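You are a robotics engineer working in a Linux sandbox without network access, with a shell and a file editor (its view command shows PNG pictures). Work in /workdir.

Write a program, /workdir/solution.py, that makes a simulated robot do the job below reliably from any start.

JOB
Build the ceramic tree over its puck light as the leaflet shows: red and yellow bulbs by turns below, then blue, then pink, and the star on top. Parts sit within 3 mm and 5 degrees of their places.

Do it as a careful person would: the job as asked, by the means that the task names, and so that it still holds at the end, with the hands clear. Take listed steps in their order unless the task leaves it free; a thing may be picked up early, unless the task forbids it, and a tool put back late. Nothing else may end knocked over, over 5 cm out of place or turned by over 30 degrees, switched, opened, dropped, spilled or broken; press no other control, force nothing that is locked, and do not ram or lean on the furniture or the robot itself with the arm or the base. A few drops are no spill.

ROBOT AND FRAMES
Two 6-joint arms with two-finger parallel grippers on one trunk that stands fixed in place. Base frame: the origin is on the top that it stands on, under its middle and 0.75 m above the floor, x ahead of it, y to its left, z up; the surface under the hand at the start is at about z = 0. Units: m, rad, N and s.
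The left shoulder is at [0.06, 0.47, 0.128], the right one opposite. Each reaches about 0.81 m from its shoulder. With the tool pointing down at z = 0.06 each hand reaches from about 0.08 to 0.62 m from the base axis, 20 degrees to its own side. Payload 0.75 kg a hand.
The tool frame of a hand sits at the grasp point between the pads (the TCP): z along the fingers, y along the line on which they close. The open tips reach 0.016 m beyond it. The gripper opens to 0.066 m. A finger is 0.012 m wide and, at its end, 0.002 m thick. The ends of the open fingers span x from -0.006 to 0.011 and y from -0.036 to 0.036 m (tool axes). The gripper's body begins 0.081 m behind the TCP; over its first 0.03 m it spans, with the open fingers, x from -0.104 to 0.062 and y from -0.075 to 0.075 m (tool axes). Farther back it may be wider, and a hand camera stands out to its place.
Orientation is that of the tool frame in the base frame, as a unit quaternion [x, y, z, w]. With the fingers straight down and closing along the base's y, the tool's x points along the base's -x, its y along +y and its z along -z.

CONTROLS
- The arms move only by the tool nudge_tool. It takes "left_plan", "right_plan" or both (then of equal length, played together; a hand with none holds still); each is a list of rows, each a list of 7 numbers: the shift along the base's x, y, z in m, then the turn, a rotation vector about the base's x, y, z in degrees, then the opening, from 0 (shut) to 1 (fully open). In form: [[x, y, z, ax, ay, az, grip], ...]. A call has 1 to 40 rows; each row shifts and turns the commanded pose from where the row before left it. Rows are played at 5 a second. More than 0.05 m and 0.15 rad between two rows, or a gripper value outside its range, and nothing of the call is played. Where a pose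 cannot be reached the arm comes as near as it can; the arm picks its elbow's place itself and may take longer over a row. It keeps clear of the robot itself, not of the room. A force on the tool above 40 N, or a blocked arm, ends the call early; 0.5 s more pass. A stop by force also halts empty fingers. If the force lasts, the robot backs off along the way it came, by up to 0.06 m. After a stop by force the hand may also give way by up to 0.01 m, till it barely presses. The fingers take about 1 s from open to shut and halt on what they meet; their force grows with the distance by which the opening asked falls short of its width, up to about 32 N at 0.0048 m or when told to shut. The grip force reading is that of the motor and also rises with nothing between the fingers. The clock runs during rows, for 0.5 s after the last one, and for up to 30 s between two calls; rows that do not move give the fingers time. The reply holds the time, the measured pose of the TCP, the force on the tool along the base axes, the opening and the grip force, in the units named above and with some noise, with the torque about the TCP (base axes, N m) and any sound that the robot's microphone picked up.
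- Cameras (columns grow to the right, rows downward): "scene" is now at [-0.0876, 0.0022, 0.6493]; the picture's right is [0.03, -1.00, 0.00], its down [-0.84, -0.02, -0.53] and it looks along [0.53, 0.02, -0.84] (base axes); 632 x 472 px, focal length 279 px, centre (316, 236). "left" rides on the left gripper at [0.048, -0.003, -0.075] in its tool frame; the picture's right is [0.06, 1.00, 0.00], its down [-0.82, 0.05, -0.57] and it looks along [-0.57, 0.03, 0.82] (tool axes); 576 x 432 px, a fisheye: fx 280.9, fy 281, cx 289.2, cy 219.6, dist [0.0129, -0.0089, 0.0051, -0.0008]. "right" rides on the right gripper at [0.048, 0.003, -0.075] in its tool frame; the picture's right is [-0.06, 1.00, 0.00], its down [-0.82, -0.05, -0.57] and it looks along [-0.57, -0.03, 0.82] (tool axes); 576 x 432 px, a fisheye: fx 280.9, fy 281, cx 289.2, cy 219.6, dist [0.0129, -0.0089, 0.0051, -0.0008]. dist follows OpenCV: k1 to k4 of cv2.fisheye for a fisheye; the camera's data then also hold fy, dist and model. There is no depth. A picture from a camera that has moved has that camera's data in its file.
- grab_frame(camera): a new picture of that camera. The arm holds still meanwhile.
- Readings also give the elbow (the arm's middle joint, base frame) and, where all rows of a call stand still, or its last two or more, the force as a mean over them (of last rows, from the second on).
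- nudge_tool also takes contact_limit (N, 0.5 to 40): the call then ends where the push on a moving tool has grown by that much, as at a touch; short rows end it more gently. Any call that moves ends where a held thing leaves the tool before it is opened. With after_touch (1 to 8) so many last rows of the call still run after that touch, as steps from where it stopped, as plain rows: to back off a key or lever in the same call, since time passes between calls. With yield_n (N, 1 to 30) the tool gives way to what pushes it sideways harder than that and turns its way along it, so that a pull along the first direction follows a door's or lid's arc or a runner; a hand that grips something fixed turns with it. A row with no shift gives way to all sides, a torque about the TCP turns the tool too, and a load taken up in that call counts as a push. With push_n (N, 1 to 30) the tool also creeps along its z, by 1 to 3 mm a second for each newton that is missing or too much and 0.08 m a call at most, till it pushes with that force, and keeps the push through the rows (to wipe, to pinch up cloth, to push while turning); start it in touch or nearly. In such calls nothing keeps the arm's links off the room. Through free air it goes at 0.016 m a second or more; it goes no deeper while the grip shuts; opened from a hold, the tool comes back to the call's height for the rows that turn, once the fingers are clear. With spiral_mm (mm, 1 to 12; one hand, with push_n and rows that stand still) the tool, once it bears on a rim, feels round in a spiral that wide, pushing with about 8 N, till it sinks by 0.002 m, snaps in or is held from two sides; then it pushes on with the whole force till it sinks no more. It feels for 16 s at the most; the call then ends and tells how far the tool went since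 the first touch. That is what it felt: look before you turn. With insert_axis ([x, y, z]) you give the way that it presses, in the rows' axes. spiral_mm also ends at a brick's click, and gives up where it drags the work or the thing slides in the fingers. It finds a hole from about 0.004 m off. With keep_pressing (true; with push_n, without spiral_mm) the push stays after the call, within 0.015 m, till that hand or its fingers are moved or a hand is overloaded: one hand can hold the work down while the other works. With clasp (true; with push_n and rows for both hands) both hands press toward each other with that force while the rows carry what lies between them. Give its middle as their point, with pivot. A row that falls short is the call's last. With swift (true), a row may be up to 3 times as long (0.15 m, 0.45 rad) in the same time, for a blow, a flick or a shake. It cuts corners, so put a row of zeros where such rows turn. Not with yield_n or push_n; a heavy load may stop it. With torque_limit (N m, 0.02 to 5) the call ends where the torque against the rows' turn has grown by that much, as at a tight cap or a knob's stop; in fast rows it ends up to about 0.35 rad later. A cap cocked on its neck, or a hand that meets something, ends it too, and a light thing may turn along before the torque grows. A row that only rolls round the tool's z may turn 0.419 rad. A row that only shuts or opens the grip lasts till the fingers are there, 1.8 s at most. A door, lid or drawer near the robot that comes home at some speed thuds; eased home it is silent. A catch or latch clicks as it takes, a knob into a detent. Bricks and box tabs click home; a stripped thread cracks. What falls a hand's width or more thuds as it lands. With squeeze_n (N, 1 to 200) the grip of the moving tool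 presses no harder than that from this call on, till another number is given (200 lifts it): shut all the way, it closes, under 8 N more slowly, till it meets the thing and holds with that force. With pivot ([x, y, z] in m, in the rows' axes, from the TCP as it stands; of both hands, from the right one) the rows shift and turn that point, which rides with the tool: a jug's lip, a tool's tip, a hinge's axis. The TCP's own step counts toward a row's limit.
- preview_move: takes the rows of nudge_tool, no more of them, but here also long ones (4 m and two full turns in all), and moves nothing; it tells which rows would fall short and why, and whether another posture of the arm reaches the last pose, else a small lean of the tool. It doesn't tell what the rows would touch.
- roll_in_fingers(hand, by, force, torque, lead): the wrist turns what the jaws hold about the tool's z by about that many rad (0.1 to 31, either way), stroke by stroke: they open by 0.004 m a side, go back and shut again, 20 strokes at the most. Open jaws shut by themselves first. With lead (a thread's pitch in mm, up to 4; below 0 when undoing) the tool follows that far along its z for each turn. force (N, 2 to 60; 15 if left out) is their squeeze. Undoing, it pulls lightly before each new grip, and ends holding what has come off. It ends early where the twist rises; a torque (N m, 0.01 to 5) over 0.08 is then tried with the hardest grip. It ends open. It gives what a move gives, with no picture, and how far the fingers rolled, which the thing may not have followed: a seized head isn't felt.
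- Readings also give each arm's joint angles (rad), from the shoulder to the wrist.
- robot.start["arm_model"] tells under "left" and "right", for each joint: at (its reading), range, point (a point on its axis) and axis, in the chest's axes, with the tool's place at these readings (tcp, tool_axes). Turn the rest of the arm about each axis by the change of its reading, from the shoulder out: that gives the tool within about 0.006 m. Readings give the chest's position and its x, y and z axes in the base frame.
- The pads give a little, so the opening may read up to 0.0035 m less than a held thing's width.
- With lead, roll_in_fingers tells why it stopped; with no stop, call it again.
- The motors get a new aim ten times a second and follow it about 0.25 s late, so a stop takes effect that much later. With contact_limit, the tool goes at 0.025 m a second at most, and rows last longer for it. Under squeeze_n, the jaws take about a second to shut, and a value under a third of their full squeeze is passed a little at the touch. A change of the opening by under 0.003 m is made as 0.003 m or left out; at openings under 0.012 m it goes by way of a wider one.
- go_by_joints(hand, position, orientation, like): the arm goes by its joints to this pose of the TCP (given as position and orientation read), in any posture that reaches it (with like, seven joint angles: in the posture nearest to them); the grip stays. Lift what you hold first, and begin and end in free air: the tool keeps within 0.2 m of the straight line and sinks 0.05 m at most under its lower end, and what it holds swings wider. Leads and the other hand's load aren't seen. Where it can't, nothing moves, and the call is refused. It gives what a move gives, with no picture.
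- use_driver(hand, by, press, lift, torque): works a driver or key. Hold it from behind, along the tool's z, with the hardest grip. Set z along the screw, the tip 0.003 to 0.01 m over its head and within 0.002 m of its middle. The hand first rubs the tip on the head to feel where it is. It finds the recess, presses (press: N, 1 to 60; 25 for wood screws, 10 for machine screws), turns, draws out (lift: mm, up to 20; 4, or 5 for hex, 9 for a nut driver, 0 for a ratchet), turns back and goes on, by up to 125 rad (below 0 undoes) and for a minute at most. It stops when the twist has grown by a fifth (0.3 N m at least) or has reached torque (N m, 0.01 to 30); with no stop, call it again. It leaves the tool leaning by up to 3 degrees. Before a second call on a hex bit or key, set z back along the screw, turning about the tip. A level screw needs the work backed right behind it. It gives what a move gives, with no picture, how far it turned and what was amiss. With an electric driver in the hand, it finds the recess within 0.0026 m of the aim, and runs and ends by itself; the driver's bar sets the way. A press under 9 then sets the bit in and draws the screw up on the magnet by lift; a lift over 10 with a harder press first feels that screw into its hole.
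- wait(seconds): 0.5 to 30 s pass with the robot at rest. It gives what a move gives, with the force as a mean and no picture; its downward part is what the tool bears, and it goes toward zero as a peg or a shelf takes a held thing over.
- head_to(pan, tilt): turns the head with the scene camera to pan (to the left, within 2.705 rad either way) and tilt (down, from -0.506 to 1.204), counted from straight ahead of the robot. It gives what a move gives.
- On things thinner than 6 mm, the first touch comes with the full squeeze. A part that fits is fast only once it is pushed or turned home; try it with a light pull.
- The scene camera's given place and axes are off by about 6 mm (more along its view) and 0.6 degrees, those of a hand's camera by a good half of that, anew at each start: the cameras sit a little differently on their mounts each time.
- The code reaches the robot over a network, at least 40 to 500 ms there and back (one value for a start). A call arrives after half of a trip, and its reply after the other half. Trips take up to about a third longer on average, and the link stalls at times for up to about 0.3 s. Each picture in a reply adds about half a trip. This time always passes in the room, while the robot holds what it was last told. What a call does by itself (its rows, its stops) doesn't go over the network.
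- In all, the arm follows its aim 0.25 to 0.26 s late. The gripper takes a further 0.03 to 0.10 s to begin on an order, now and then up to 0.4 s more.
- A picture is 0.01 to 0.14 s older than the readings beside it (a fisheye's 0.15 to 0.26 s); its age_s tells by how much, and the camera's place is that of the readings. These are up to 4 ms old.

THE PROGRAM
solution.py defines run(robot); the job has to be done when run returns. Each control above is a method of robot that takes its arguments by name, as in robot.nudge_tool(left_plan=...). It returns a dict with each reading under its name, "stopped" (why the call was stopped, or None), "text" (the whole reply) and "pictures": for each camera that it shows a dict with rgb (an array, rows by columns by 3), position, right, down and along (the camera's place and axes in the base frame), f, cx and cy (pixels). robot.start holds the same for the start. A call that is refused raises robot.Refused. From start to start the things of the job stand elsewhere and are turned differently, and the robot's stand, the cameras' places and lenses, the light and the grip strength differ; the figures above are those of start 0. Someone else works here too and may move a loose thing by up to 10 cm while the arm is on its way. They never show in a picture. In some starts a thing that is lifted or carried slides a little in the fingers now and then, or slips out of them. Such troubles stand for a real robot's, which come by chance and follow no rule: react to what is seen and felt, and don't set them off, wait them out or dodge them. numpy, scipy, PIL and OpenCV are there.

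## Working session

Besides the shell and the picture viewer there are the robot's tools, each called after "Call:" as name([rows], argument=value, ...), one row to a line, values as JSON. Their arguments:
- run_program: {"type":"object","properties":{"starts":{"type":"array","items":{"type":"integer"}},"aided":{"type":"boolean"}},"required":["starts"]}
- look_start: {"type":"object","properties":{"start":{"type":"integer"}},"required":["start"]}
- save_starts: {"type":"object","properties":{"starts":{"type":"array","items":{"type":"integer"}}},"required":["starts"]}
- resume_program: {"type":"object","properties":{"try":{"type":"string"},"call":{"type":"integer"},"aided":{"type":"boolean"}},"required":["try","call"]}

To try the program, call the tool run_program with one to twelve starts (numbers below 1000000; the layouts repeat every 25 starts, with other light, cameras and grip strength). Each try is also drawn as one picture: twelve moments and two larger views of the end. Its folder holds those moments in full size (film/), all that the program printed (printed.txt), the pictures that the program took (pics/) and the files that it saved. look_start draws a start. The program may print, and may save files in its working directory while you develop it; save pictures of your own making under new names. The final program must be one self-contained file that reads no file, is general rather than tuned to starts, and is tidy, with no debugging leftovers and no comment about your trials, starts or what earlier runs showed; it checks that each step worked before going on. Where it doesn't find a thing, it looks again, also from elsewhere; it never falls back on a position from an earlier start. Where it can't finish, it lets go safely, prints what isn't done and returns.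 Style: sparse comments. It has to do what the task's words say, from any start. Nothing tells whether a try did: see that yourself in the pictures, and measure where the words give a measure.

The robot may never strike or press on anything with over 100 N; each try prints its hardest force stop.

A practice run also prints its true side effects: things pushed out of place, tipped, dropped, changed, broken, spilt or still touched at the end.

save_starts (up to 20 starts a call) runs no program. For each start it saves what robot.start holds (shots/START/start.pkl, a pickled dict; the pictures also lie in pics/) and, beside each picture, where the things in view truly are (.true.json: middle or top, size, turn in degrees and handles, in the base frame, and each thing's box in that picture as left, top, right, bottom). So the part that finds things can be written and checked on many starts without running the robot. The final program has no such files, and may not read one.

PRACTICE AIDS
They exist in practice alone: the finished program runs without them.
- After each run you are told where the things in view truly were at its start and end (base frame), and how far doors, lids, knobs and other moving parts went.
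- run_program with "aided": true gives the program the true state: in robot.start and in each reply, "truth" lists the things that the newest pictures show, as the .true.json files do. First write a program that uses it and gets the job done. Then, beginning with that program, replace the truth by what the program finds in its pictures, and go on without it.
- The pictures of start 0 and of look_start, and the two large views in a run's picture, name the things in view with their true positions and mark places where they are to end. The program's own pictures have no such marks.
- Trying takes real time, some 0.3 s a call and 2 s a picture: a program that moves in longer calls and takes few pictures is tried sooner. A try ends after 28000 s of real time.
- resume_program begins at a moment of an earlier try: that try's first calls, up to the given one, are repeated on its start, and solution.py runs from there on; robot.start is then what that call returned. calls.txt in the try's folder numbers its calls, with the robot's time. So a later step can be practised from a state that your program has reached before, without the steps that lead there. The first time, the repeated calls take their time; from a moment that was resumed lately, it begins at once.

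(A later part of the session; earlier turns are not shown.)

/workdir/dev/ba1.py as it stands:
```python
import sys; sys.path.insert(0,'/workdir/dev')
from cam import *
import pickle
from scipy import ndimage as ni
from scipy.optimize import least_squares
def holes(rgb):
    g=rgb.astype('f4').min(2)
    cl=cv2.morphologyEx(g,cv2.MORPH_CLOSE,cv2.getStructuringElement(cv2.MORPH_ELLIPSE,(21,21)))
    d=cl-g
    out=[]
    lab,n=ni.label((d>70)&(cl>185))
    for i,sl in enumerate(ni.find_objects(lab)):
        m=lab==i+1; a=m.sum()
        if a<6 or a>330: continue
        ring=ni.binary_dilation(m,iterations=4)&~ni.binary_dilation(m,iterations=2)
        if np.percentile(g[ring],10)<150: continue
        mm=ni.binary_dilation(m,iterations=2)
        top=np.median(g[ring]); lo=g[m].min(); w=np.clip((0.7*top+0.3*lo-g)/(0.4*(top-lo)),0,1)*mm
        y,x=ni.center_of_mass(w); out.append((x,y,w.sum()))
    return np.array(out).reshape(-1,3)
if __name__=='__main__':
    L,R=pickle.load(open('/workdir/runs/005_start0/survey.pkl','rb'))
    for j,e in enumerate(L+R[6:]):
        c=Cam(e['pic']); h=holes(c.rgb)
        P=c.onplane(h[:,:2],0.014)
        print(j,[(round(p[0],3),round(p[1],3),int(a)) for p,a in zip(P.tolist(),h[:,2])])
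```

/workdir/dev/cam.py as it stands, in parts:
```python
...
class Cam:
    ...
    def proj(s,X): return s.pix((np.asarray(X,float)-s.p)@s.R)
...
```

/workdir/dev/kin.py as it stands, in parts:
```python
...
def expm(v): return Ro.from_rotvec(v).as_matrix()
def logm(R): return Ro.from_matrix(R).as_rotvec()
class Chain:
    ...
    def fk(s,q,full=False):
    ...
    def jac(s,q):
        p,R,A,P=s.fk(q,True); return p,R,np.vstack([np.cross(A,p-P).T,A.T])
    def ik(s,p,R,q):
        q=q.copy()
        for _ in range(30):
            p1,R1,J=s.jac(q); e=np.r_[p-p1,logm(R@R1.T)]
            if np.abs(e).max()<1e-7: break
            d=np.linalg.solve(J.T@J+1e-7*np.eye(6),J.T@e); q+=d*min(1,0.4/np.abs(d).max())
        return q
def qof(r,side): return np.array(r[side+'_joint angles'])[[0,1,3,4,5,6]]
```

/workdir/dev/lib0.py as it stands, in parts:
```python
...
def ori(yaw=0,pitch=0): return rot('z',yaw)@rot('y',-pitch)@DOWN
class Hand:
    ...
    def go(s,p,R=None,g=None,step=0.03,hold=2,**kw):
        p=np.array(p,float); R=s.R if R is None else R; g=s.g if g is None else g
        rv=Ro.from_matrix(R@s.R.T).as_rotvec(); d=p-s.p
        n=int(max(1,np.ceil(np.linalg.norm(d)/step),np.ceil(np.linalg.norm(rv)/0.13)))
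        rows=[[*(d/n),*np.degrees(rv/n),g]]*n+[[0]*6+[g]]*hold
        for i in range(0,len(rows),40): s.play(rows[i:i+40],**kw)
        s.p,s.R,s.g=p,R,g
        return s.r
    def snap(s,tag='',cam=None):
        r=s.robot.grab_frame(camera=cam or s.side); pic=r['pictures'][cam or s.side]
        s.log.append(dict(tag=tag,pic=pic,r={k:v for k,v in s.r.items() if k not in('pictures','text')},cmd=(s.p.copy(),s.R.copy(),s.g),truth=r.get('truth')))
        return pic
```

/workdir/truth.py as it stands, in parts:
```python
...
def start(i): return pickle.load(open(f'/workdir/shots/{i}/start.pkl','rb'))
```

Call:
run_program(starts=[1,6,11,15,22,24], aided=true)

```text
start 1: the program ran to its end; ended at 152 s after 103 calls; force stops 0; side effects: none; picture: runs/007_start1/film.png
truly, at the start (base frame, m): puck light middle [0.172, -0.01, 0.018], turned 140.0 degrees; large tree tier middle [0.241, 0.259, 0.038], turned 1.0 degrees; red peg bulb middle [0.145, -0.275, 0.019], turned -40.0 degrees; yellow peg bulb middle [0.392, -0.29, 0.019], turned -11.0 degrees; red peg bulb middle [0.223, -0.201, 0.026], turned -90.0 degrees; yellow peg bulb middle [0.27, -0.15, 0.019], turned 104.0 degrees; red peg bulb middle [0.265, -0.243, 0.026], turned -90.0 degrees; yellow peg bulb middle [0.302, -0.152, 0.019], turned 130.0 degrees; medium tree tier middle [0.429, 0.087, 0.034], turned -81.0 degrees; blue peg bulb middle [0.223, -0.243, 0.026], turned -90.0 degrees; blue peg bulb middle [0.265, -0.327, 0.026], turned -90.0 degrees; blue peg bulb middle [0.307, -0.327, 0.026], turned -90.0 degrees; blue peg bulb middle [0.265, -0.201, 0.026], turned -90.0 degrees; blue peg bulb middle [0.055, -0.259, 0.019], turned -145.0 degrees; small tree tier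 middle [0.457, -0.075, 0.034], turned 168.0 degrees; pink peg bulb middle [0.307, -0.243, 0.026], turned -90.0 degrees
truly, at the end (base frame, m): puck light middle [0.172, -0.01, 0.018], turned 140.0 degrees; large tree tier middle [0.241, 0.259, 0.038], turned 1.0 degrees; red peg bulb middle [0.145, -0.275, 0.019], turned -40.0 degrees; yellow peg bulb middle [0.392, -0.29, 0.019], turned -11.0 degrees; red peg bulb middle [0.223, -0.201, 0.026], turned -90.0 degrees; yellow peg bulb middle [0.27, -0.15, 0.019], turned 104.0 degrees; red peg bulb middle [0.265, -0.243, 0.026], turned -90.0 degrees; yellow peg bulb middle [0.302, -0.152, 0.019], turned 130.0 degrees; medium tree tier middle [0.429, 0.087, 0.034], turned -81.0 degrees; blue peg bulb middle [0.223, -0.243, 0.026], turned -90.0 degrees; blue peg bulb middle [0.265, -0.327, 0.026], turned -90.0 degrees; blue peg bulb middle [0.307, -0.327, 0.026], turned -90.0 degrees; blue peg bulb middle [0.265, -0.201, 0.026], turned -90.0 degrees; blue peg bulb middle [0.055, -0.259, 0.019], turned -145.0 degrees; small tree tier middle [0.457, -0.075, 0.034], turned 168.0 degrees; pink peg bulb middle [0.307, -0.243, 0.026], turned -90.0 degrees

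start 6: the program ran to its end; ended at 149 s after 103 calls; force stops 0; side effects: none; picture: runs/007_start6/film.png
truly, at the start (base frame, m): puck light middle [0.147, -0.118, 0.018], turned -170.0 degrees; large tree tier middle [0.245, 0.144, 0.038], turned 0.0 degrees; red peg bulb middle [0.223, -0.327, 0.026], turned -90.0 degrees; yellow peg bulb middle [0.289, -0.45, 0.019], turned -158.0 degrees; red peg bulb middle [0.286, -0.144, 0.019], turned -130.0 degrees; yellow peg bulb middle [0.426, -0.292, 0.019], turned -140.0 degrees; red peg bulb middle [0.265, -0.243, 0.026], turned -90.0 degrees; yellow peg bulb middle [0.357, -0.167, 0.019], turned 173.0 degrees; medium tree tier middle [0.418, 0.113, 0.034], turned -73.0 degrees; blue peg bulb middle [0.142, -0.261, 0.019], turned -27.0 degrees; blue peg bulb middle [0.265, -0.327, 0.026], turned -90.0 degrees; blue peg bulb middle [0.307, -0.327, 0.026], turned -90.0 degrees; blue peg bulb middle [0.265, -0.201, 0.026], turned -90.0 degrees; blue peg bulb middle [0.223, -0.369, 0.026], turned -90.0 degrees; small tree tier middle [0.448, -0.166, 0.034], turned -47.0 degrees; pink peg bulb middle [0.357, -0.263, 0.006], turned 88.0 degrees
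truly, at the end (base frame, m): puck light middle [0.147, -0.118, 0.018], turned -170.0 degrees; large tree tier middle [0.245, 0.144, 0.038], turned 0.0 degrees; red peg bulb middle [0.223, -0.327, 0.026], turned -90.0 degrees; yellow peg bulb middle [0.289, -0.45, 0.019], turned -158.0 degrees; red peg bulb middle [0.286, -0.144, 0.019], turned -130.0 degrees; yellow peg bulb middle [0.426, -0.292, 0.019], turned -140.0 degrees; red peg bulb middle [0.265, -0.243, 0.026], turned -90.0 degrees; yellow peg bulb middle [0.357, -0.167, 0.019], turned 173.0 degrees; medium tree tier middle [0.418, 0.113, 0.034], turned -73.0 degrees; blue peg bulb middle [0.142, -0.261, 0.019], turned -27.0 degrees; blue peg bulb middle [0.265, -0.327, 0.026], turned -90.0 degrees; blue peg bulb middle [0.307, -0.327, 0.026], turned -90.0 degrees; blue peg bulb middle [0.265, -0.201, 0.026], turned -90.0 degrees; blue peg bulb middle [0.223, -0.369, 0.026], turned -90.0 degrees; small tree tier middle [0.448, -0.166, 0.034], turned -47.0 degrees; pink peg bulb middle [0.357, -0.263, 0.006], turned 88.0 degrees

start 11: the program ran to its end; ended at 165 s after 103 calls; force stops 0; side effects: none; picture: runs/007_start11/film.png
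truly, at the start (base frame, m): puck light middle [0.144, -0.062, 0.018], turned -128.0 degrees; large tree tier middle [0.183, 0.278, 0.038], turned 102.0 degrees; red peg bulb middle [0.173, -0.327, 0.026], turned -90.0 degrees; yellow peg bulb middle [0.068, -0.294, 0.019], turned 49.0 degrees; red peg bulb middle [0.095, -0.233, 0.019], turned 141.0 degrees; yellow peg bulb middle [0.295, -0.283, 0.019], turned -130.0 degrees; red peg bulb middle [0.215, -0.243, 0.026], turned -90.0 degrees; yellow peg bulb middle [0.257, -0.201, 0.026], turned -90.0 degrees; medium tree tier middle [0.39, 0.086, 0.034], turned -75.0 degrees; blue peg bulb middle [0.173, -0.243, 0.026], turned -90.0 degrees; blue peg bulb middle [0.215, -0.327, 0.026], turned -90.0 degrees; blue peg bulb middle [0.355, -0.316, 0.019], turned 2.0 degrees; blue peg bulb middle [0.325, -0.138, 0.019], turned -52.0 degrees; blue peg bulb middle [0.173, -0.369, 0.026], turned -90.0 degrees; small tree tier middle [0.409, -0.223, 0.034], turned 140.0 degrees; pink peg bulb middle [0.307, -0.244, 0.019], turned -140.0 degrees
truly, at the end (base frame, m): puck light middle [0.144, -0.062, 0.018], turned -128.0 degrees; large tree tier middle [0.183, 0.278, 0.038], turned 102.0 degrees; red peg bulb middle [0.173, -0.327, 0.026], turned -90.0 degrees; yellow peg bulb middle [0.068, -0.294, 0.019], turned 49.0 degrees; red peg bulb middle [0.095, -0.233, 0.019], turned 141.0 degrees; yellow peg bulb middle [0.295, -0.283, 0.019], turned -130.0 degrees; red peg bulb middle [0.215, -0.243, 0.026], turned -90.0 degrees; yellow peg bulb middle [0.257, -0.201, 0.026], turned -90.0 degrees; medium tree tier middle [0.39, 0.086, 0.034], turned -75.0 degrees; blue peg bulb middle [0.173, -0.243, 0.026], turned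 -90.0 degrees; blue peg bulb middle [0.215, -0.327, 0.026], turned -90.0 degrees; blue peg bulb middle [0.355, -0.316, 0.019], turned 2.0 degrees; blue peg bulb middle [0.325, -0.138, 0.019], turned -52.0 degrees; blue peg bulb middle [0.173, -0.369, 0.026], turned -90.0 degrees; small tree tier middle [0.409, -0.223, 0.034], turned 140.0 degrees; pink peg bulb middle [0.307, -0.244, 0.019], turned -140.0 degrees

start 15: the program ran to its end; ended at 150 s after 103 calls; force stops 0; side effects: none; picture: runs/007_start15/film.png
truly, at the start (base frame, m): puck light middle [0.131, 0.001, 0.018], turned -11.0 degrees; large tree tier middle [0.214, 0.182, 0.038], turned 99.0 degrees; red peg bulb middle [0.107, -0.212, 0.019], turned 172.0 degrees; yellow peg bulb middle [0.387, -0.407, 0.019], turned 21.0 degrees; red peg bulb middle [0.15, -0.216, 0.019], turned 97.0 degrees; yellow peg bulb middle [0.368, -0.206, 0.019], turned 107.0 degrees; red peg bulb middle [0.265, -0.243, 0.026], turned -90.0 degrees; yellow peg bulb middle [0.399, -0.15, 0.019], turned 108.0 degrees; medium tree tier middle [0.421, 0.097, 0.034], turned -62.0 degrees; blue peg bulb middle [0.223, -0.243, 0.026], turned -90.0 degrees; blue peg bulb middle [0.265, -0.327, 0.026], turned -90.0 degrees; blue peg bulb middle [0.387, -0.347, 0.019], turned 89.0 degrees; blue peg bulb middle [0.265, -0.201, 0.026], turned -90.0 degrees; blue peg bulb middle [0.123, -0.306, 0.019], turned -171.0 degrees; small tree tier middle [0.466, -0.292, 0.034], turned -166.0 degrees; pink peg bulb middle [0.386, -0.242, 0.019], turned -102.0 degrees
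truly, at the end (base frame, m): puck light middle [0.131, 0.001, 0.018], turned -11.0 degrees; large tree tier middle [0.214, 0.182, 0.038], turned 99.0 degrees; red peg bulb middle [0.107, -0.212, 0.019], turned 172.0 degrees; yellow peg bulb middle [0.387, -0.407, 0.019], turned 21.0 degrees; red peg bulb middle [0.15, -0.216, 0.019], turned 97.0 degrees; yellow peg bulb middle [0.368, -0.206, 0.019], turned 107.0 degrees; red peg bulb middle [0.265, -0.243, 0.026], turned -90.0 degrees; yellow peg bulb middle [0.399, -0.15, 0.019], turned 108.0 degrees; medium tree tier middle [0.421, 0.097, 0.034], turned -62.0 degrees; blue peg bulb middle [0.223, -0.243, 0.026], turned -90.0 degrees; blue peg bulb middle [0.265, -0.327, 0.026], turned -90.0 degrees; blue peg bulb middle [0.387, -0.347, 0.019], turned 89.0 degrees; blue peg bulb middle [0.265, -0.201, 0.026], turned -90.0 degrees; blue peg bulb middle [0.123, -0.306, 0.019], turned -171.0 degrees; small tree tier middle [0.458, -0.207, 0.034], turned -159.0 degrees; pink peg bulb middle [0.386, -0.242, 0.019], turned -102.0 degrees

start 22: the program ran to its end; ended at 141 s after 103 calls; force stops 0; side effects: none; picture: runs/007_start22/film.png
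truly, at the start (base frame, m): puck light middle [0.169, 0.089, 0.018], turned 126.0 degrees; large tree tier middle [0.221, 0.244, 0.038], turned 79.0 degrees; red peg bulb middle [0.069, -0.276, 0.019], turned 5.0 degrees; yellow peg bulb middle [0.265, -0.369, 0.026], turned -90.0 degrees; red peg bulb middle [0.133, -0.065, 0.019], turned -10.0 degrees; yellow peg bulb middle [0.412, -0.179, 0.019], turned 50.0 degrees; red peg bulb middle [0.265, -0.243, 0.026], turned -90.0 degrees; yellow peg bulb middle [0.375, -0.145, 0.019], turned 4.0 degrees; medium tree tier middle [0.427, 0.142, 0.034], turned -84.0 degrees; blue peg bulb middle [0.105, -0.172, 0.019], turned -93.0 degrees; blue peg bulb middle [0.265, -0.327, 0.026], turned -90.0 degrees; blue peg bulb middle [0.442, -0.311, 0.019], turned 112.0 degrees; blue peg bulb middle [0.199, -0.064, 0.019], turned 149.0 degrees; blue peg bulb middle [0.112, -0.365, 0.019], turned -71.0 degrees; small tree tier middle [0.457, -0.064, 0.034], turned 162.0 degrees; pink peg bulb middle [0.36, -0.285, 0.019], turned 139.0 degrees
truly, at the end (base frame, m): puck light middle [0.169, 0.089, 0.018], turned 126.0 degrees; large tree tier middle [0.221, 0.244, 0.038], turned 79.0 degrees; red peg bulb middle [0.069, -0.276, 0.019], turned 5.0 degrees; yellow peg bulb middle [0.265, -0.369, 0.026], turned -90.0 degrees; red peg bulb middle [0.133, -0.065, 0.019], turned -10.0 degrees; yellow peg bulb middle [0.412, -0.179, 0.019], turned 50.0 degrees; red peg bulb middle [0.265, -0.243, 0.026], turned -90.0 degrees; yellow peg bulb middle [0.375, -0.145, 0.019], turned 4.0 degrees; medium tree tier middle [0.427, 0.142, 0.034], turned -84.0 degrees; blue peg bulb middle [0.105, -0.172, 0.019], turned -93.0 degrees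; blue peg bulb middle [0.265, -0.327, 0.026], turned -90.0 degrees; blue peg bulb middle [0.442, -0.311, 0.019], turned 112.0 degrees; blue peg bulb middle [0.199, -0.064, 0.019], turned 149.0 degrees; blue peg bulb middle [0.112, -0.365, 0.019], turned -71.0 degrees; small tree tier middle [0.436, 0.011, 0.034], turned 158.0 degrees; pink peg bulb middle [0.36, -0.285, 0.019], turned 139.0 degrees

start 24: the program ran to its end; ended at 152 s after 103 calls; force stops 0; side effects: none; picture: runs/007_start24/film.png
truly, at the start (base frame, m): puck light middle [0.133, 0.068, 0.018], turned -19.0 degrees; large tree tier middle [0.346, 0.302, 0.038], turned -104.0 degrees; red peg bulb middle [0.057, -0.265, 0.019], turned 176.0 degrees; yellow peg bulb middle [0.342, -0.387, 0.026], turned -62.0 degrees; red peg bulb middle [0.3, -0.149, 0.019], turned -67.0 degrees; yellow peg bulb middle [0.34, -0.293, 0.026], turned -62.0 degrees; red peg bulb middle [0.283, -0.275, 0.026], turned -62.0 degrees; yellow peg bulb middle [0.3, -0.218, 0.026], turned -62.0 degrees; medium tree tier middle [0.429, 0.094, 0.034], turned -65.0 degrees; blue peg bulb middle [0.048, -0.092, 0.019], turned 68.0 degrees; blue peg bulb middle [0.322, -0.349, 0.026], turned -62.0 degrees; blue peg bulb middle [0.359, -0.33, 0.026], turned -62.0 degrees; blue peg bulb middle [0.263, -0.238, 0.026], turned -62.0 degrees; blue peg bulb middle [0.112, -0.312, 0.019], turned -26.0 degrees; small tree tier middle [0.448, -0.121, 0.034], turned 108.0 degrees; pink peg bulb middle [0.32, -0.256, 0.026], turned -62.0 degrees
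truly, at the end (base frame, m): puck light middle [0.133, 0.068, 0.018], turned -19.0 degrees; large tree tier middle [0.346, 0.302, 0.038], turned -104.0 degrees; red peg bulb middle [0.057, -0.265, 0.019], turned 176.0 degrees; yellow peg bulb middle [0.342, -0.387, 0.026], turned -62.0 degrees; red peg bulb middle [0.3, -0.149, 0.019], turned -67.0 degrees; yellow peg bulb middle [0.34, -0.293, 0.026], turned -62.0 degrees; red peg bulb middle [0.283, -0.275, 0.026], turned -62.0 degrees; yellow peg bulb middle [0.3, -0.218, 0.026], turned -62.0 degrees; medium tree tier middle [0.429, 0.094, 0.034], turned -65.0 degrees; blue peg bulb middle [0.048, -0.092, 0.019], turned 68.0 degrees; blue peg bulb middle [0.322, -0.349, 0.026], turned -62.0 degrees; blue peg bulb middle [0.359, -0.33, 0.026], turned -62.0 degrees; blue peg bulb middle [0.263, -0.238, 0.026], turned -62.0 degrees; blue peg bulb middle [0.112, -0.312, 0.019], turned -26.0 degrees; small tree tier middle [0.448, -0.121, 0.034], turned 108.0 degrees; pink peg bulb middle [0.32, -0.256, 0.026], turned -62.0 degrees
```

```bash
cd /workdir; ls -l --time-style=full-iso runs/007*/{cal.pkl,solution.py} | cut -c24-
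```

```text
t 26506835 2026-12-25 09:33:55.269583389 +0000 runs/007_start1/cal.pkl
t     4554 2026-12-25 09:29:49.554642737 +0000 runs/007_start1/solution.py
t 26506814 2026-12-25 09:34:00.525583611 +0000 runs/007_start11/cal.pkl
t     4554 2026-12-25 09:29:45.364798070 +0000 runs/007_start11/solution.py
t 26506803 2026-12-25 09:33:40.989582787 +0000 runs/007_start15/cal.pkl
t     4554 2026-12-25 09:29:45.854706951 +0000 runs/007_start15/solution.py
t 26506791 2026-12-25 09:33:58.289583516 +0000 runs/007_start22/cal.pkl
t     4554 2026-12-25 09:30:20.975440241 +0000 runs/007_start22/solution.py
t 26506838 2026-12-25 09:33:42.597582855 +0000 runs/007_start24/cal.pkl
t     4554 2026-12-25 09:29:49.235425399 +0000 runs/007_start24/solution.py
t 26506806 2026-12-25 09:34:01.805583665 +0000 runs/007_start6/cal.pkl
t     4554 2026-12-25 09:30:21.073544401 +0000 runs/007_start6/solution.py
```

```bash
cd /workdir
cat > dev/cal1.py <<'E'
import sys; sys.path.insert(0,'/workdir/dev')
from ba1 import *
from kin import *
np.set_printoptions(precision=1,suppress=True,linewidth=200)
def ring(c,r,n,yaw,z): a=np.radians(yaw)+np.arange(n)*2*np.pi/n; return np.c_[c[0]+r*np.cos(a),c[1]+r*np.sin(a),np.full(n,z)]
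G={'large':(0.0805,6),'medium':(0.0575,5),'small':(0.036,3)}
out={}
for st in (1,6,11,15,22,24):
    s,L,R,fr=pickle.load(open(f'/workdir/runs/007_start{st}/cal.pkl','rb'))
    for e in L+R:
        e['holes']=holes(e['pic']['rgb']); e['pic']['rgb']=None
    for p in s['pictures'].values(): p['rgb']=None
    out[st]=(s,L,R,fr)
    c=Chain(s,'right'); Q=[]
    for j,q,r in fr:
        qr=qof(r,'right'); p,Rr,J=c.jac(qr)
        A=np.vstack([np.eye(6)/0.0003,J[:3]/0.00005]); b=np.r_[np.zeros(6),(r['right_position']-p)/0.00005]
        Q.append(qr+np.linalg.lstsq(A,b,rcond=None)[0])
    if st in(1,6,11):
        print(st); print(((np.array([o[1] for o in fr])-np.array(Q))*1000).T.round().astype(int))
pickle.dump(out,open('/workdir/dev/cal_small.pkl','wb'))
E
python3 dev/cal1.py
```

```text
1
[[ -5  -3  -4  -4  -2  -2  -3  -2  -1  -3  -2  -1  -1  -2  -3  -2  -1   0  -1  -2  -3  -3  -3  -3  -4  -5]
 [ 35  30  29  31  28  30  30  32  33  30  30  31  32   1   1   0   0  -1   3   2   2   2   2   4   6   5]
 [-56 -55 -53 -57 -57 -56 -54 -54 -56 -54 -53 -53 -52 -69 -66 -65 -64 -63 -64 -64 -64 -64 -65 -65 -66 -66]
 [ -5  -6  -4  -2  -6  -4  -3  -7  -6  -3  -4  -5  -3  -4  -5  -7  -8  -8  -5  -6  -7  -9 -10  -8  -9  -9]
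 [ 39  33  33  37  34  36  37  38  39  35  31  33  34  30  29  28  27  27  32  31  30  30  29  29  31  30]
 [  2   4   5   5   6   8   7   9  10   7  10  12   4   3   2   3   4   5   5   4   3   2   4   3   2   2]]
6
[[  4   3   1   1   1  -1   0   2   2   2   3   3   3  -2  -2  -2  -2  -2  -1  -1  -2  -2  -3  -1  -2  -2]
 [ 15  10  11  13  13   9  11  11  12  13  11  12  11 -29 -29 -26 -27 -27 -27 -28 -22 -22 -22 -23 -22 -21]
 [ -9  -8  -7 -10  -9  -7  -6  -5  -8  -7  -7  -5  -8 -14 -14 -15 -14 -14 -15 -14 -14 -15 -15 -14 -15 -16]
 [ -5  -5  -4  -3  -6  -3  -2  -5  -4  -2  -4  -2  -5  -6  -6  -9  -8  -9  -9  -8  -9 -10 -10 -11  -9 -10]
 [ 11   6   7   9  10   7   8   8  10  11   7   8   5  -1   0   2   1   0   0  -1   6   5   4   3   4   4]
 [  9   9   8  10   8   6   7   9  10  10  11  13   7   4   3   3   4   3   5   4   3   2   2   3   2   2]]
11
[[  5   6   7   5   6   6   3   3   4   5   4   3   4   2   2   2   3   3   4   4   4   3   3   2   2   1]
 [ 12  13  13   5   7   8  10  11   9  10  11  12  12 -28 -27 -27 -28 -28 -28 -27 -28 -28 -27 -28 -28 -28]
 [ -4  -6  -7  -5  -5  -6  -5  -7  -5  -4  -7  -7  -7 -14 -15 -13 -12 -11 -10 -11 -10 -10 -11 -11 -11 -11]
 [  0  -3  -2  -3  -3  -1   0   2  -4  -2   0   1  -3  -9 -10 -10 -11 -11 -12 -12 -13  -6  -7  -8  -8  -9]
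 [  6   7   9   1   4   5   5   6   4   6   8   9  11   2   3   2   1   1   0  -1  -2   1   1   1  -1  -1]
 [  7   8  10   7   9  10   9   8   8   9  10   9  11  10   9   8   8   8   7   7   6   7   7   6   5   4]]
```

```bash
cd /workdir; cat > dev/cal2.py <<'E'
import sys; sys.path.insert(0,'/workdir/dev')
from ba1 import *
from kin import *
np.set_printoptions(precision=1,suppress=True,linewidth=200)
D=pickle.load(open('/workdir/dev/cal_small.pkl','rb'))
def ring(c,r,n,yaw,z): a=np.radians(yaw)+np.arange(n)*2*np.pi/n; return np.c_[c[0]+r*np.cos(a),c[1]+r*np.sin(a),np.full(n,z)]
G={'large':[0.0805,6,.014],'medium':[0.0575,5,.014],'small':[0.036,3,.014]}
def pts(name,c,yaw,G=G):
    r,n,z=G[name][:3]; P=ring(c,r,n,yaw+90,z)
    if name=='small': P=np.vstack([P,[c[0],c[1],z+0.052 if len(G[name])<4 else G[name][3]]])
    return P
def exactq(ch,e,side):
    # joint angles refined by the picture's camera pose
    q=qof(e['r'],side); return q
obs={}
for st,(s,L,R,fr) in D.items():
    for side,log in (('left',L),('right',R)):
        ch=Chain(s,side); O=[]
        for e in log:
            if e['tag']!='cal': continue
            c=Cam(e['pic']); h=e['holes']; p0,R0=c.p.copy(),c.R.copy()
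            T=[(t['name'].split()[0],tuple(t['centre'][:2]),t['yaw']) for t in e['truth'] if 'tier' in t['name']]
            if not T or not len(h): continue
            P=np.vstack([pts(*t) for t in T]); ids=[(t,k) for t in T for k in range(len(pts(*t)))]
            near=np.linalg.norm(P-p0,axis=1)<0.3
            if near.sum()<3: continue
            uv=c.proj(P); best=None
            for i in np.where(near)[0]:
                for j in range(len(h)):
                    d=h[j,:2]-uv[i]
                    if np.hypot(*d)>45: continue
                    M=np.linalg.norm((uv+d)[:,None]-h[None,:,:2],axis=2); sc=np.sum(np.clip(16-M.min(1),0,None)*near)
                    if best is None or sc>best[0]: best=(sc,M)
            if best is None: continue
            M=best[1]; I=np.where((M.min(1)<14)&near)[0]; J=M.argmin(1)[I]
            if len(I)<3: continue
            O.append(dict(q=qof(e['r'],side),p=p0,R=R0,ids=[ids[i] for i in I],uv=h[J,:2],a=h[J,2],cam=c,cmd=e['cmd'],r=e['r']))
        obs[st,side]=(ch,O); print(st,side,len(O),sum(len(o['ids']) for o in O),end='; ')
pickle.dump(obs,open('/workdir/dev/obs.pkl','wb'))
print()
for key in [(6,'left'),(11,'left'),(6,'right'),(11,'right')]:
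    ch,O=obs[key]; print(key)
    for o in O:
        if len(o['ids'])<5: continue
        c=o['cam']; P=np.array([pts(*t)[k] for t,k in o['ids']])
        def f(x):
            c.p=o['p']+x[:3]; c.R=expm(x[3:])@o['R']
            return np.r_[(c.proj(P)-o['uv']).ravel(),x[:3]*2,x[3:]*.5]
        r=least_squares(f,np.zeros(6),loss='soft_l1',f_scale=0.5); x=r.x
        _,_,J=ch.jac(o['q']); p,_=ch.fk(o['q']); dt=x[:3]+np.cross(x[3:],p-o['p'])
        print(len(P),'%.2f'%np.sqrt(np.mean(r.fun[:-6]**2)),'dcam',x[:3]*1000,'dR',np.degrees(x[3:]),'dtcp',dt*1000,'dq',np.degrees(np.linalg.solve(J,np.r_[dt,x[3:]])),'q',np.degrees(o['q']).round().astype(int))
E
python3 dev/cal2.py
```

```text
1 left 15 87; 1 right 6 24; 6 left 15 86; 6 right 7 26; 11 left 15 69; 11 right 9 34; 15 left 15 77; 15 right 5 19; 22 left 15 83; 22 right 5 19; 24 left 15 87; 24 right 6 23; 
(6, 'left')
6 0.12 dcam [-7.1  0.4  6.2] dR [-3.7  1.3  1.5] dtcp [-7.7 -3.9  8.3] dq [-0.3 -2.   0.8  3.1 -1.4  0.8] q [60  1 97  1 83 -1]
5 0.47 dcam [-16.2 -17.7   3.2] dR [-0.6 -1.4  4.2] dtcp [-14.5 -14.9   4.3] dq [ 3.9  0.1 -1.  -1.2 -0.3  8.5] q [ 62   1 109   0  69  61]
7 0.70 dcam [-7.4 -1.6 10.9] dR [-3.6  1.2  1.8] dtcp [-10.   -5.    8.1] dq [ 0.3 -2.1  1.1  2.7 -1.7  1.4] q [ 63   7  98  -1  74 103]
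5 0.87 dcam [-1.  -0.3  5.1] dR [-3.3  1.9  2.1] dtcp [-2.8 -6.2  7.6] dq [-1.  -0.9 -0.4  3.6 -0.4  0. ] q [  57    7  101    0   74 -103]
7 0.42 dcam [-8.2  1.   4.6] dR [-3.7  0.8  1.7] dtcp [-8.6 -4.4  6.3] dq [-0.1 -2.2  1.3  2.9 -1.9  1.3] q [ 61  14  87  -4  93 -19]
7 0.61 dcam [ 5.  -6.3 13. ] dR [-1.4  1.6  1. ] dtcp [ 3.4 -7.6 12.8] dq [-0.5  2.1 -5.8  2.1  3.9  0.6] q [44 28 62  1 93 -1]
6 1.25 dcam [-6.2  2.6  9.9] dR [-4.3 -0.8  1.9] dtcp [-5.7 -1.4  9.5] dq [-0.3 -3.8  4.6  2.3 -4.5  1.2] q [47 31 67  0 82 63]
9 0.98 dcam [-2.9  1.2 13.3] dR [-4.2 -0.1  1.6] dtcp [-4.  -3.5 10.2] dq [-0.5 -2.8  2.6  2.8 -3.   0.8] q [ 48  31  66  -1  85 103]
5 1.00 dcam [-0.9  0.8 13.6] dR [-2.6  2.   1.5] dtcp [-2.1  0.  12.6] dq [-1.1 -1.4 -0.7  3.9  1.3 -1.2] q [ 50  11 100  -9  52  30]
6 0.73 dcam [7.7 0.2 5. ] dR [-2.8  1.6  0.8] dtcp [ 6.  -4.   7.6] dq [-1.4  1.  -3.3  3.2  1.5 -0.8] q [  43   36   58    0   89 -102]
8 0.99 dcam [ 8.  -4.5  7.4] dR [-1.5  2.2  0.7] dtcp [ 5.1 -6.6  7.6] dq [ -0.9   4.8 -10.4   2.6   6.1  -0.2] q [ 47  46  36  -4 113 -19]
(11, 'left')
6 0.08 dcam [ 3.9  5.1 12.8] dR [ 2.9 -1.  -1.9] dtcp [ 4.   7.8 11.4] dq [ 0.2  0.1 -2.3 -2.4  4.  -1.3] q [ 57 -28 125   0  83   0]
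6 0.13 dcam [-1.8  1.9  7.8] dR [ 2.4 -0.8 -2.1] dtcp [0.6 3.9 9.8] dq [ 1.  -0.  -1.9 -2.   3.7 -0.5] q [ 62 -19 128  -1  72 105]
5 0.12 dcam [ 6.   0.6 13.8] dR [ 2.8 -0.9 -1.9] dtcp [ 6.3  4.4 12.6] dq [ 0.3  0.4 -2.5 -2.5  4.  -1.2] q [ 59 -13 121  -4  86 -18]
5 0.16 dcam [ 1.8  3.3 11.3] dR [ 3.1 -1.6 -1.8] dtcp [ 3.   6.4 10.5] dq [ 0.6  0.4 -2.6 -3.3  3.5 -1.2] q [49 28 63  0 91  0]
7 0.70 dcam [-0.2  2.9  7.7] dR [ 2.5 -1.2 -1.5] dtcp [1.6 5.  9.2] dq [ 0.5  0.  -1.8 -2.5  3.1 -0.6] q [52 32 66 -1 82 63]
6 0.78 dcam [-0.1 -0.6  7.1] dR [ 2.7 -0.7 -1.8] dtcp [2.2 2.  9.4] dq [ 0.6  1.  -3.5 -2.3  4.1 -1. ] q [ 52  32  65  -1  86 103]
5 0.06 dcam [ 6.9 -0.1 14. ] dR [ 3.2 -1.1 -1.6] dtcp [ 7.   4.1 11.2] dq [ 0.3  2.4 -6.1 -3.   5.3 -1.6] q [ 48  27  55   1  98 -51]
5 0.11 dcam [14.  -4.1  8.7] dR [ 3.2  0.5 -2.3] dtcp [12.2  1.8  7.5] dq [-0.4  3.8 -8.1 -1.9  7.  -2.4] q [  47   34   61    1   85 -102]
5 0.16 dcam [ 5.8 -3.  13.5] dR [ 3.7 -0.8 -1.4] dtcp [ 6.4  2.1 12.1] dq [ 0.5  4.2 -9.6 -3.5  7.6 -1.9] q [ 52  44  40  -5 110 -19]
(6, 'right')
(11, 'right')
```

```bash
cd /workdir; cat > dev/cal3.py <<'E'
import sys; sys.path.insert(0,'/workdir/dev')
from ba1 import *
from kin import *
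from scipy.sparse import lil_matrix
np.set_printoptions(precision=2,suppress=True,linewidth=200)
obs=pickle.load(open('/workdir/dev/obs.pkl','rb'))
def ring(c,r,n,yaw,z): a=np.radians(yaw)+np.arange(n)*2*np.pi/n; return np.c_[c[0]+r*np.cos(a),c[1]+r*np.sin(a),np.full(n,z)]
N={'large':6,'medium':5,'small':3}; NI={'large':0,'medium':1,'small':2}
mode=sys.argv[1]
def lever(ch,q):
    p,R,A,P=ch.fk(q,True)
    pts=[(P[1]+P[2])/2,(P[2]+P[4])/2,P[4]+(p-P[4])*0.45]; m=[0.8,0.9,0.8]; first=[1,2,4]
    t=np.zeros(6)
    for X,mm,f in zip(pts,m,[1,2,5]):
        for j in range(f+1): t[j]+=A[j]@np.cross(X-P[j],[0,0,-9.8*mm])
    return t
keys=list(obs); tiers=sorted({(k[0],)+t for k in keys for o in obs[k][1] for t,_ in o['ids']})
for k in keys:
    ch,O=obs[k]
    for o in O:
        o['tau']=lever(ch,o['q']); o['fk']=ch.fk(o['q']); o['bl']=np.clip((ch.ik(*o['cmd'][:2],o['q'])-o['q'])/0.003,-1,1)
NG=7+6+3; NA=12+2+6
def unpack(x): return x[:NG],x[NG:NG+NA*len(keys)].reshape(-1,NA),x[NG+NA*len(keys):].reshape(-1,3)
def res_key(g,a,k,tp):
    ch,O=obs[k]; out=[]
    for o in O:
        dq=a[:6]+(g[7:13]+a[14:20])*o['tau']*('s' in mode)
        p1,R1=ch.fk(o['q']+dq); p0,R0=o['fk']; dR=R1@R0.T
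        c=o['cam']; c.p=p1+dR@(o['p']+R0@a[6:9]-p0); c.R=dR@o['R']@expm(a[9:12])
        P=[]
        for t,i in o['ids']:
            d=tp[tiers.index((k[0],)+t)]; n=NI[t[0]]
            if t[0]=='small' and i==3: P.append([t[1][0]+d[0],t[1][1]+d[1],g[6]])
            else:
                an=np.radians(t[2]+90)+d[2]+i*2*np.pi/N[t[0]]; P.append([t[1][0]+d[0]+g[n]*np.cos(an),t[1][1]+d[1]+g[n]*np.sin(an),g[3+n]])
        uv=c.proj(np.array(P)); uv=c.c+(uv-c.c)*(1+a[12]*('f' in mode))
        r=uv-o['uv']; o['res']=r; out.append(r.ravel())
    out.append(a/np.r_[[0.06]*6,[0.005]*3,[0.01]*3,0.01,0.01,[1e-5 if 'v' not in mode else 0.003]*6]*0.3)
    return np.concatenate(out)
g0=np.r_[0.0805,0.0575,0.036,0.014,0.014,0.014,0.066,np.zeros(9)]
def f(x):
    g,A,tp=unpack(x)
    return np.concatenate([res_key(g,A[i],k,tp) for i,k in enumerate(keys)]+[(tp/[0.0003,0.0003,0.005]).ravel()*0.3,(g-g0)/np.r_[[0.003]*7,[0.05]*9]*0.3])
x0=np.r_[g0,np.zeros(NA*len(keys)+3*len(tiers))]
n=len(f(x0)); S=lil_matrix((n,len(x0)),dtype=int); i0=0
for i,k in enumerate(keys):
    m=len(res_key(g0,np.zeros(NA),k,np.zeros((len(tiers),3)))); S[i0:i0+m,:NG]=1; S[i0:i0+m,NG+i*NA:NG+i*NA+NA]=1
    for j,t in enumerate(tiers):
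        if t[0]==k[0]: S[i0:i0+m,NG+NA*len(keys)+3*j:NG+NA*len(keys)+3*j+3]=1
    i0+=m
for j in range(3*len(tiers)): S[i0+j,NG+NA*len(keys)+j]=1
S[-NG:,:NG]=1
from scipy.optimize._numdiff import approx_derivative, group_columns
grp=group_columns(S.tocsc())
x=x0.copy()
for it in range(7):
    r=f(x); J=approx_derivative(f,x,method='2-point',abs_step=1e-6,f0=r,sparsity=(S.tocsc(),grp)).toarray()
    w=1/np.sqrt(1+(r/(1.0 if it>1 else 10))**2); w[i0:]=1
    x-=np.linalg.lstsq(J*w[:,None],r*w,rcond=None)[0]
f(x); g,A,tp=unpack(x)
print('geom',g[:7]*1000,'sag mrad/Nm',g[7:13]*1000)
for i,k in enumerate(keys):
    r=np.vstack([o['res'] for o in obs[k][1]])
    if k[1]=='left' or k[0]==11: print(k,'med %.2f rms %.2f'%(np.median(np.linalg.norm(r,axis=1)),np.sqrt(np.mean(r**2))),'dq',np.degrees(A[i,:6]),'mount',A[i,6:9]*1000,np.degrees(A[i,9:12]),'f',A[i,12]*100,A[i,14:]*1000 if 'v' in mode else '')
if 'p' in mode:
    for k in keys[2:6:2]:
        for o in obs[k][1]: print(o['res'].mean(0),o['res'].std(0),o['tau'],o['bl'])
E
for m in x s sfvp; do echo == $m; timeout 500 python3 dev/cal3.py $m; done
```

```text
== x
geom [79.61 56.66 36.82 12.58 12.7  11.11 64.3 ] sag mrad/Nm [-0.  0. -0.  0.  0. -0.]
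(1, 'left') med 0.28 rms 0.39 dq [-0.54 -0.34  0.41  1.41 -0.53  0.19] mount [-4.35  0.37  6.53] [-0.11 -0.03 -0.09] f 1.8515081435794938e-15 
(6, 'left') med 0.45 rms 0.43 dq [-0.72 -0.41  0.25  2.97 -1.65 -0.24] mount [ 2.83  1.83 -1.65] [-0.55 -0.28 -0.04] f 1.2133638677048482e-14 
(11, 'left') med 0.39 rms 0.39 dq [-0.19  0.33 -0.33 -1.82  1.19 -1.56] mount [ 2.09  1.61 -6.23] [ 0.11  0.29 -0.17] f -4.9871999768511925e-15 
(11, 'right') med 0.57 rms 0.77 dq [ 0.07 -1.21  1.42 -0.95 -0.46  0.07] mount [ 2.74 -2.2  -2.52] [-0.69 -0.45 -0.12] f -1.6311821685044414e-14 
(15, 'left') med 0.31 rms 0.27 dq [ 1.1   0.15  0.14 -3.66 -1.17 -0.74] mount [4.66 0.17 2.78] [ 0.16  0.02 -0.11] f 9.681310768119987e-15 
(22, 'left') med 0.57 rms 1.54 dq [-1.97  0.16 -0.22  1.45  2.37  0.09] mount [ 3.59 -0.67 -6.32] [-0.14  0.35  0.13] f 7.137298390197506e-16 
(24, 'left') med 0.56 rms 1.45 dq [ 1.41 -0.48  0.86 -2.78 -3.05  1.13] mount [0.6  0.91 0.97] [-0.18 -0.22  0.07] f -1.868215868464085e-15 
== s
geom [79.61 56.66 36.85 14.76 14.8  13.1  66.34] sag mrad/Nm [  0.    -0.14   0.94 -13.87 -12.77  -0.56]
(1, 'left') med 0.28 rms 0.38 dq [-0.54 -0.22  0.19  1.41 -0.54  0.18] mount [-4.34  0.32  4.09] [-0.12 -0.01 -0.09] f -1.2959604092990795e-15 
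(6, 'left') med 0.46 rms 0.44 dq [-0.72 -0.28  0.04  3.01 -1.68 -0.26] mount [ 2.79  1.75 -4.27] [-0.54 -0.25 -0.04] f -2.074255610108243e-15 
(11, 'left') med 0.39 rms 0.38 dq [-0.2   0.43 -0.53 -1.81  1.18 -1.56] mount [ 2.06  1.59 -8.69] [ 0.11  0.3  -0.17] f 7.64364714599638e-15 
(11, 'right') med 0.59 rms 0.76 dq [ 0.11 -1.14  1.25 -1.01 -0.49  0.09] mount [ 2.85 -2.36 -4.97] [-0.7  -0.41 -0.09] f 3.987884055232449e-15 
(15, 'left') med 0.32 rms 0.27 dq [ 1.07  0.28 -0.09 -3.65 -1.17 -0.76] mount [4.65 0.13 0.28] [ 0.15  0.04 -0.12] f 1.2085117022327978e-14 
(22, 'left') med 0.54 rms 1.56 dq [-1.97  0.28 -0.42  1.46  2.37  0.07] mount [ 3.66 -0.63 -8.8 ] [-0.16  0.35  0.1 ] f -8.035616927697471e-16 
(24, 'left') med 0.56 rms 1.46 dq [ 1.39 -0.36  0.63 -2.76 -3.07  1.06] mount [ 0.61  0.83 -1.53] [-0.18 -0.18  0.04] f -6.0467882159471586e-15 
== sfvp
geom [79.64 56.73 36.56 13.25 13.22 12.41 65.76] sag mrad/Nm [-0.    0.48 -0.55 -5.76 -5.31  0.46]
(1, 'left') med 0.30 rms 0.36 dq [-0.54  0.17  0.48  1.41 -0.55  0.15] mount [-4.6   0.38  5.59] [-0.21 -0.02 -0.09] f -0.4859641476404543 [ 0.   -1.15 -0.46 -3.37 -1.93  0.  ]
(6, 'left') med 0.42 rms 0.36 dq [-0.8  -1.39  0.97  3.08 -1.87 -0.4 ] mount [ 2.6   1.75 -2.87] [-0.26 -0.23 -0.07] f 0.5370350063955938 [ 0.    0.95 -0.64 22.23  3.44 -0.  ]
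(11, 'left') med 0.34 rms 0.30 dq [-0.12  1.47 -0.55 -1.91  1.48 -1.49] mount [ 2.38  1.69 -6.53] [-0.1   0.24 -0.06] f -0.3463970058311948 [ 0.   -2.2  -1.19 -4.21  4.05 -0.  ]
(11, 'right') med 0.28 rms 0.56 dq [ 0.16 -2.01  1.4  -1.09 -0.58  0.34] mount [ 0.88 -2.87 -4.07] [-0.31 -0.25 -0.02] f 0.07647418228416472 [-0.    2.18  1.82  1.69 -1.26  0.  ]
(15, 'left') med 0.27 rms 0.25 dq [ 1.1   0.54  0.01 -3.69 -1.12 -0.71] mount [5.1  0.22 0.6 ] [ 0.16 -0.   -0.1 ] f 0.3395412942613865 [ 0.   -0.94  0.43 -1.26 -1.37 -0.  ]
(22, 'left') med 0.40 rms 1.51 dq [-1.8   1.84 -0.77  1.25  2.88  0.31] mount [ 4.18 -0.17 -7.68] [-0.36  0.19  0.19] f -0.1736504335579943 [ -0.    -2.88  -1.21 -15.14   2.83   0.  ]
(24, 'left') med 0.44 rms 1.18 dq [ 1.48 -1.29  1.24 -2.78 -3.34  1.13] mount [0.37 0.72 0.51] [-0.11 -0.16  0.03] f -0.043446980458024614 [ 0.    0.59  1.29  4.21 -3.03  0.  ]
[-0.13  0.17] [0.13 0.17] [ 0.    4.93  3.62 -0.02 -0.02 -0.  ] [ 1. -1.  1. -1. -1.  1.]
[-0.13 -0.03] [0.17 0.07] [ 0.    4.81  3.47 -0.    0.02 -0.  ] [ 1.    1.   -0.6  -0.43 -1.    1.  ]
[ 0.56 -0.38] [0.2  0.09] [0.   5.49 3.56 0.01 0.01 0.  ] [-1.  1. -1.  1. -1. -1.]
[-0.16 -0.47] [0.45 0.09] [0.   3.26 3.6  0.08 0.2  0.  ] [ 1.  1.  1. -1. -1.  1.]
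[-0.17 -0.15] [0.19 0.17] [ 0.    4.84  3.66 -0.01 -0.01  0.  ] [ 1.    0.76  1.   -1.   -1.    1.  ]
[-0.33  0.27] [0.18 0.12] [ 0.    5.43  3.47 -0.   -0.02  0.  ] [ 1. -0.  1. -1. -1.  1.]
[0.25 0.68] [0.07 0.14] [ 0.    6.14  3.42  0.04 -0.18  0.  ] [ 1.  1.  1. -1. -1.  1.]
[0.12 0.01] [0.07 0.13] [ 0.    5.    3.41 -0.01 -0.02 -0.  ] [ 1.   -0.79  1.   -1.   -1.    1.  ]
[0.38 0.31] [0.23 0.36] [ 0.    7.59  3.65 -0.02 -0.03 -0.  ] [ 1.   -1.    0.97 -1.   -1.    1.  ]
[ 0.02 -0.16] [0.23 0.21] [ 0.    7.86  3.66 -0.    0.01 -0.  ] [ 1.    1.   -1.   -0.78  1.    0.39]
[-0.27  0.07] [0.31 0.32] [ 0.    7.84  3.63  0.01 -0.02  0.  ] [-1. -1. -1.  1.  1. -1.]
[-0.1   0.28] [0.05 0.15] [0.   6.05 3.64 0.09 0.2  0.  ] [ 1. -1. -1. -1. -1.  1.]
[ 0.28 -0.03] [0.26 0.15] [ 0.    7.65  3.6  -0.02 -0.02  0.  ] [ 1.   -1.    1.   -1.   -1.   -0.94]
[-0.17 -0.21] [0.24 0.31] [ 0.    8.24  3.64 -0.   -0.03  0.  ] [ 0.71 -1.    1.   -1.   -1.   -1.  ]
[-0.25 -0.37] [0.3  0.11] [ 0.    8.73  3.46  0.04 -0.18  0.  ] [ 1.    0.27  1.   -1.   -1.    1.  ]
[ 0.11 -0.2 ] [0.09 0.23] [ 0.    1.83  3.65 -0.   -0.    0.  ] [ 1.   -1.    1.   -0.67 -1.    0.15]
[-0.24  0.1 ] [0.1 0.2] [0.   1.89 3.45 0.01 0.   0.  ] [-1.  1.  1.  1. -1. -1.]
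[0.29 0.11] [0.22 0.13] [ 0.    2.58  3.48  0.01 -0.01 -0.  ] [-1.    1.    0.15  1.   -1.   -1.  ]
[-0.08  0.05] [0.2  0.29] [0.   0.12 3.8  0.14 0.19 0.  ] [-1.  1.  1.  1. -1. -1.]
[-0.04  0.47] [0.04 0.08] [ 0.    1.77  3.68 -0.01  0.    0.  ] [ 1.    1.   -0.96 -1.   -1.    1.  ]
[0.01 0.17] [0.08 0.28] [ 0.    2.39  3.42 -0.01 -0.    0.  ] [ 1.  1.  1. -1. -1.  1.]
[ 0.18 -0.1 ] [0.29 0.19] [ 0.    3.16  3.32  0.05 -0.17 -0.  ] [ 0.77  1.   -1.   -1.   -1.    1.  ]
[-0.   -0.03] [0.09 0.08] [ 0.    1.99  3.41  0.   -0.01 -0.  ] [-0.39 -0.54  1.    1.   -1.   -1.  ]
[-0.11 -0.4 ] [0.26 0.22] [ 0.    7.61  3.65 -0.   -0.02 -0.  ] [-1. -1. -1. -1.  1. -1.]
[-0.13  0.06] [0.17 0.25] [ 0.    7.96  3.64  0.01 -0.   -0.  ] [-1.  1. -1.  1.  1. -1.]
[-0.15 -0.06] [0.12 0.14] [ 0.    7.93  3.61  0.01 -0.03 -0.  ] [-1. -1. -1.  1. -1. -1.]
[0.4  0.14] [0.11 0.27] [0.   6.11 3.6  0.1  0.19 0.  ] [-1. -1. -1.  1.  1. -1.]
[-0.11  0.03] [0.05 0.21] [ 0.    7.55  3.64 -0.01 -0.    0.  ] [ 0.05  1.   -1.   -1.    1.   -1.  ]
[ 0.06 -0.4 ] [0.46 0.47] [ 0.    8.15  3.65 -0.01 -0.01  0.  ] [-0.13  1.   -1.   -1.   -1.   -0.37]
[-0.21  0.24] [0.36 0.21] [ 0.    8.68  3.48  0.05 -0.17 -0.  ] [ 0.49  1.   -1.   -1.    1.   -0.93]
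```

```bash
cd /workdir
cat dev/lib0.py dev/kin.py > solution.py; cat >> solution.py <<'E'
def run(robot):
    L,R=Hand(robot,'left'),Hand(robot,'right')
    R.go([0.3,-0.3,0.25],ori(0)); L.go([0.3,0.3,0.25],ori(0))
    L.go([0.27,0.12,0.15],ori(-70,45))
    for yaw,g in [(20,1),(110,1),(110,0.3),(200,0.3),(20,0.3),(-70,0.3)]:
        R.go([0.33,-0.08,0.13],ori(yaw),g=g,hold=4); L.snap('grip'); L.log[-1]['other']=dict(R.r)
    R.go([0.33,-0.08,0.13],ori(20),g=0.19,hold=4); R.snap('g')
    R.go([0.35,-0.25,0.2],ori(20),g=1)
    L.go([0.27,0.3,0.2],ori(-40,0))
    R.go([0.42,-0.45,0.16],ori(80,30)); R.snap('side')
    R.go([0.3,-0.3,0.2],ori(20,0))
    for p,yaw,pitch in [([0.112,-0.365,0.022],0,0),([0.112,-0.365,0.022],64,0),([0.112,-0.365,0.022],154,0),([0.112,-0.365,0.022],-116,0),([0.112,-0.365,0.022],64,-15),([0.112,-0.365,0.022],64,-30),([0.112,-0.365,0.022],-110,15),([0.048,-0.092,0.022],90,0),([0.048,-0.092,0.022],0,0),([0.048,-0.092,0.022],-60,0),([0.048,-0.092,0.022],120,20),([0.084,-0.027,0.035],90,0),([0.084,-0.027,0.035],0,0),([0.084,-0.027,0.035],70,0),([0.084,-0.027,0.035],160,0),([0.084,-0.027,0.035],160,15),([0.3,-0.3,-0.02],0,0),([0.3,-0.3,0.017],40,55),([0.3,-0.3,0.04],40,-35),([0.3,-0.05,0.3],60,0),([0.3,-0.05,0.4],60,0)]:
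        o=ori(yaw,pitch); mid=np.array([p[0],p[1],0.2]); a=np.degrees(logm(o@R.R.T))
        r=robot.preview_move(right_plan=[[*(mid-R.p).tolist(),*a.tolist(),1.0],[*(np.array(p)-mid).tolist(),0,0,0,1.0]])
        print(p,yaw,pitch,r['text'][:230])
    pickle.dump((robot.start,L.log,R.log),open('grip.pkl','wb'))
E
```

```text
(no output)
```

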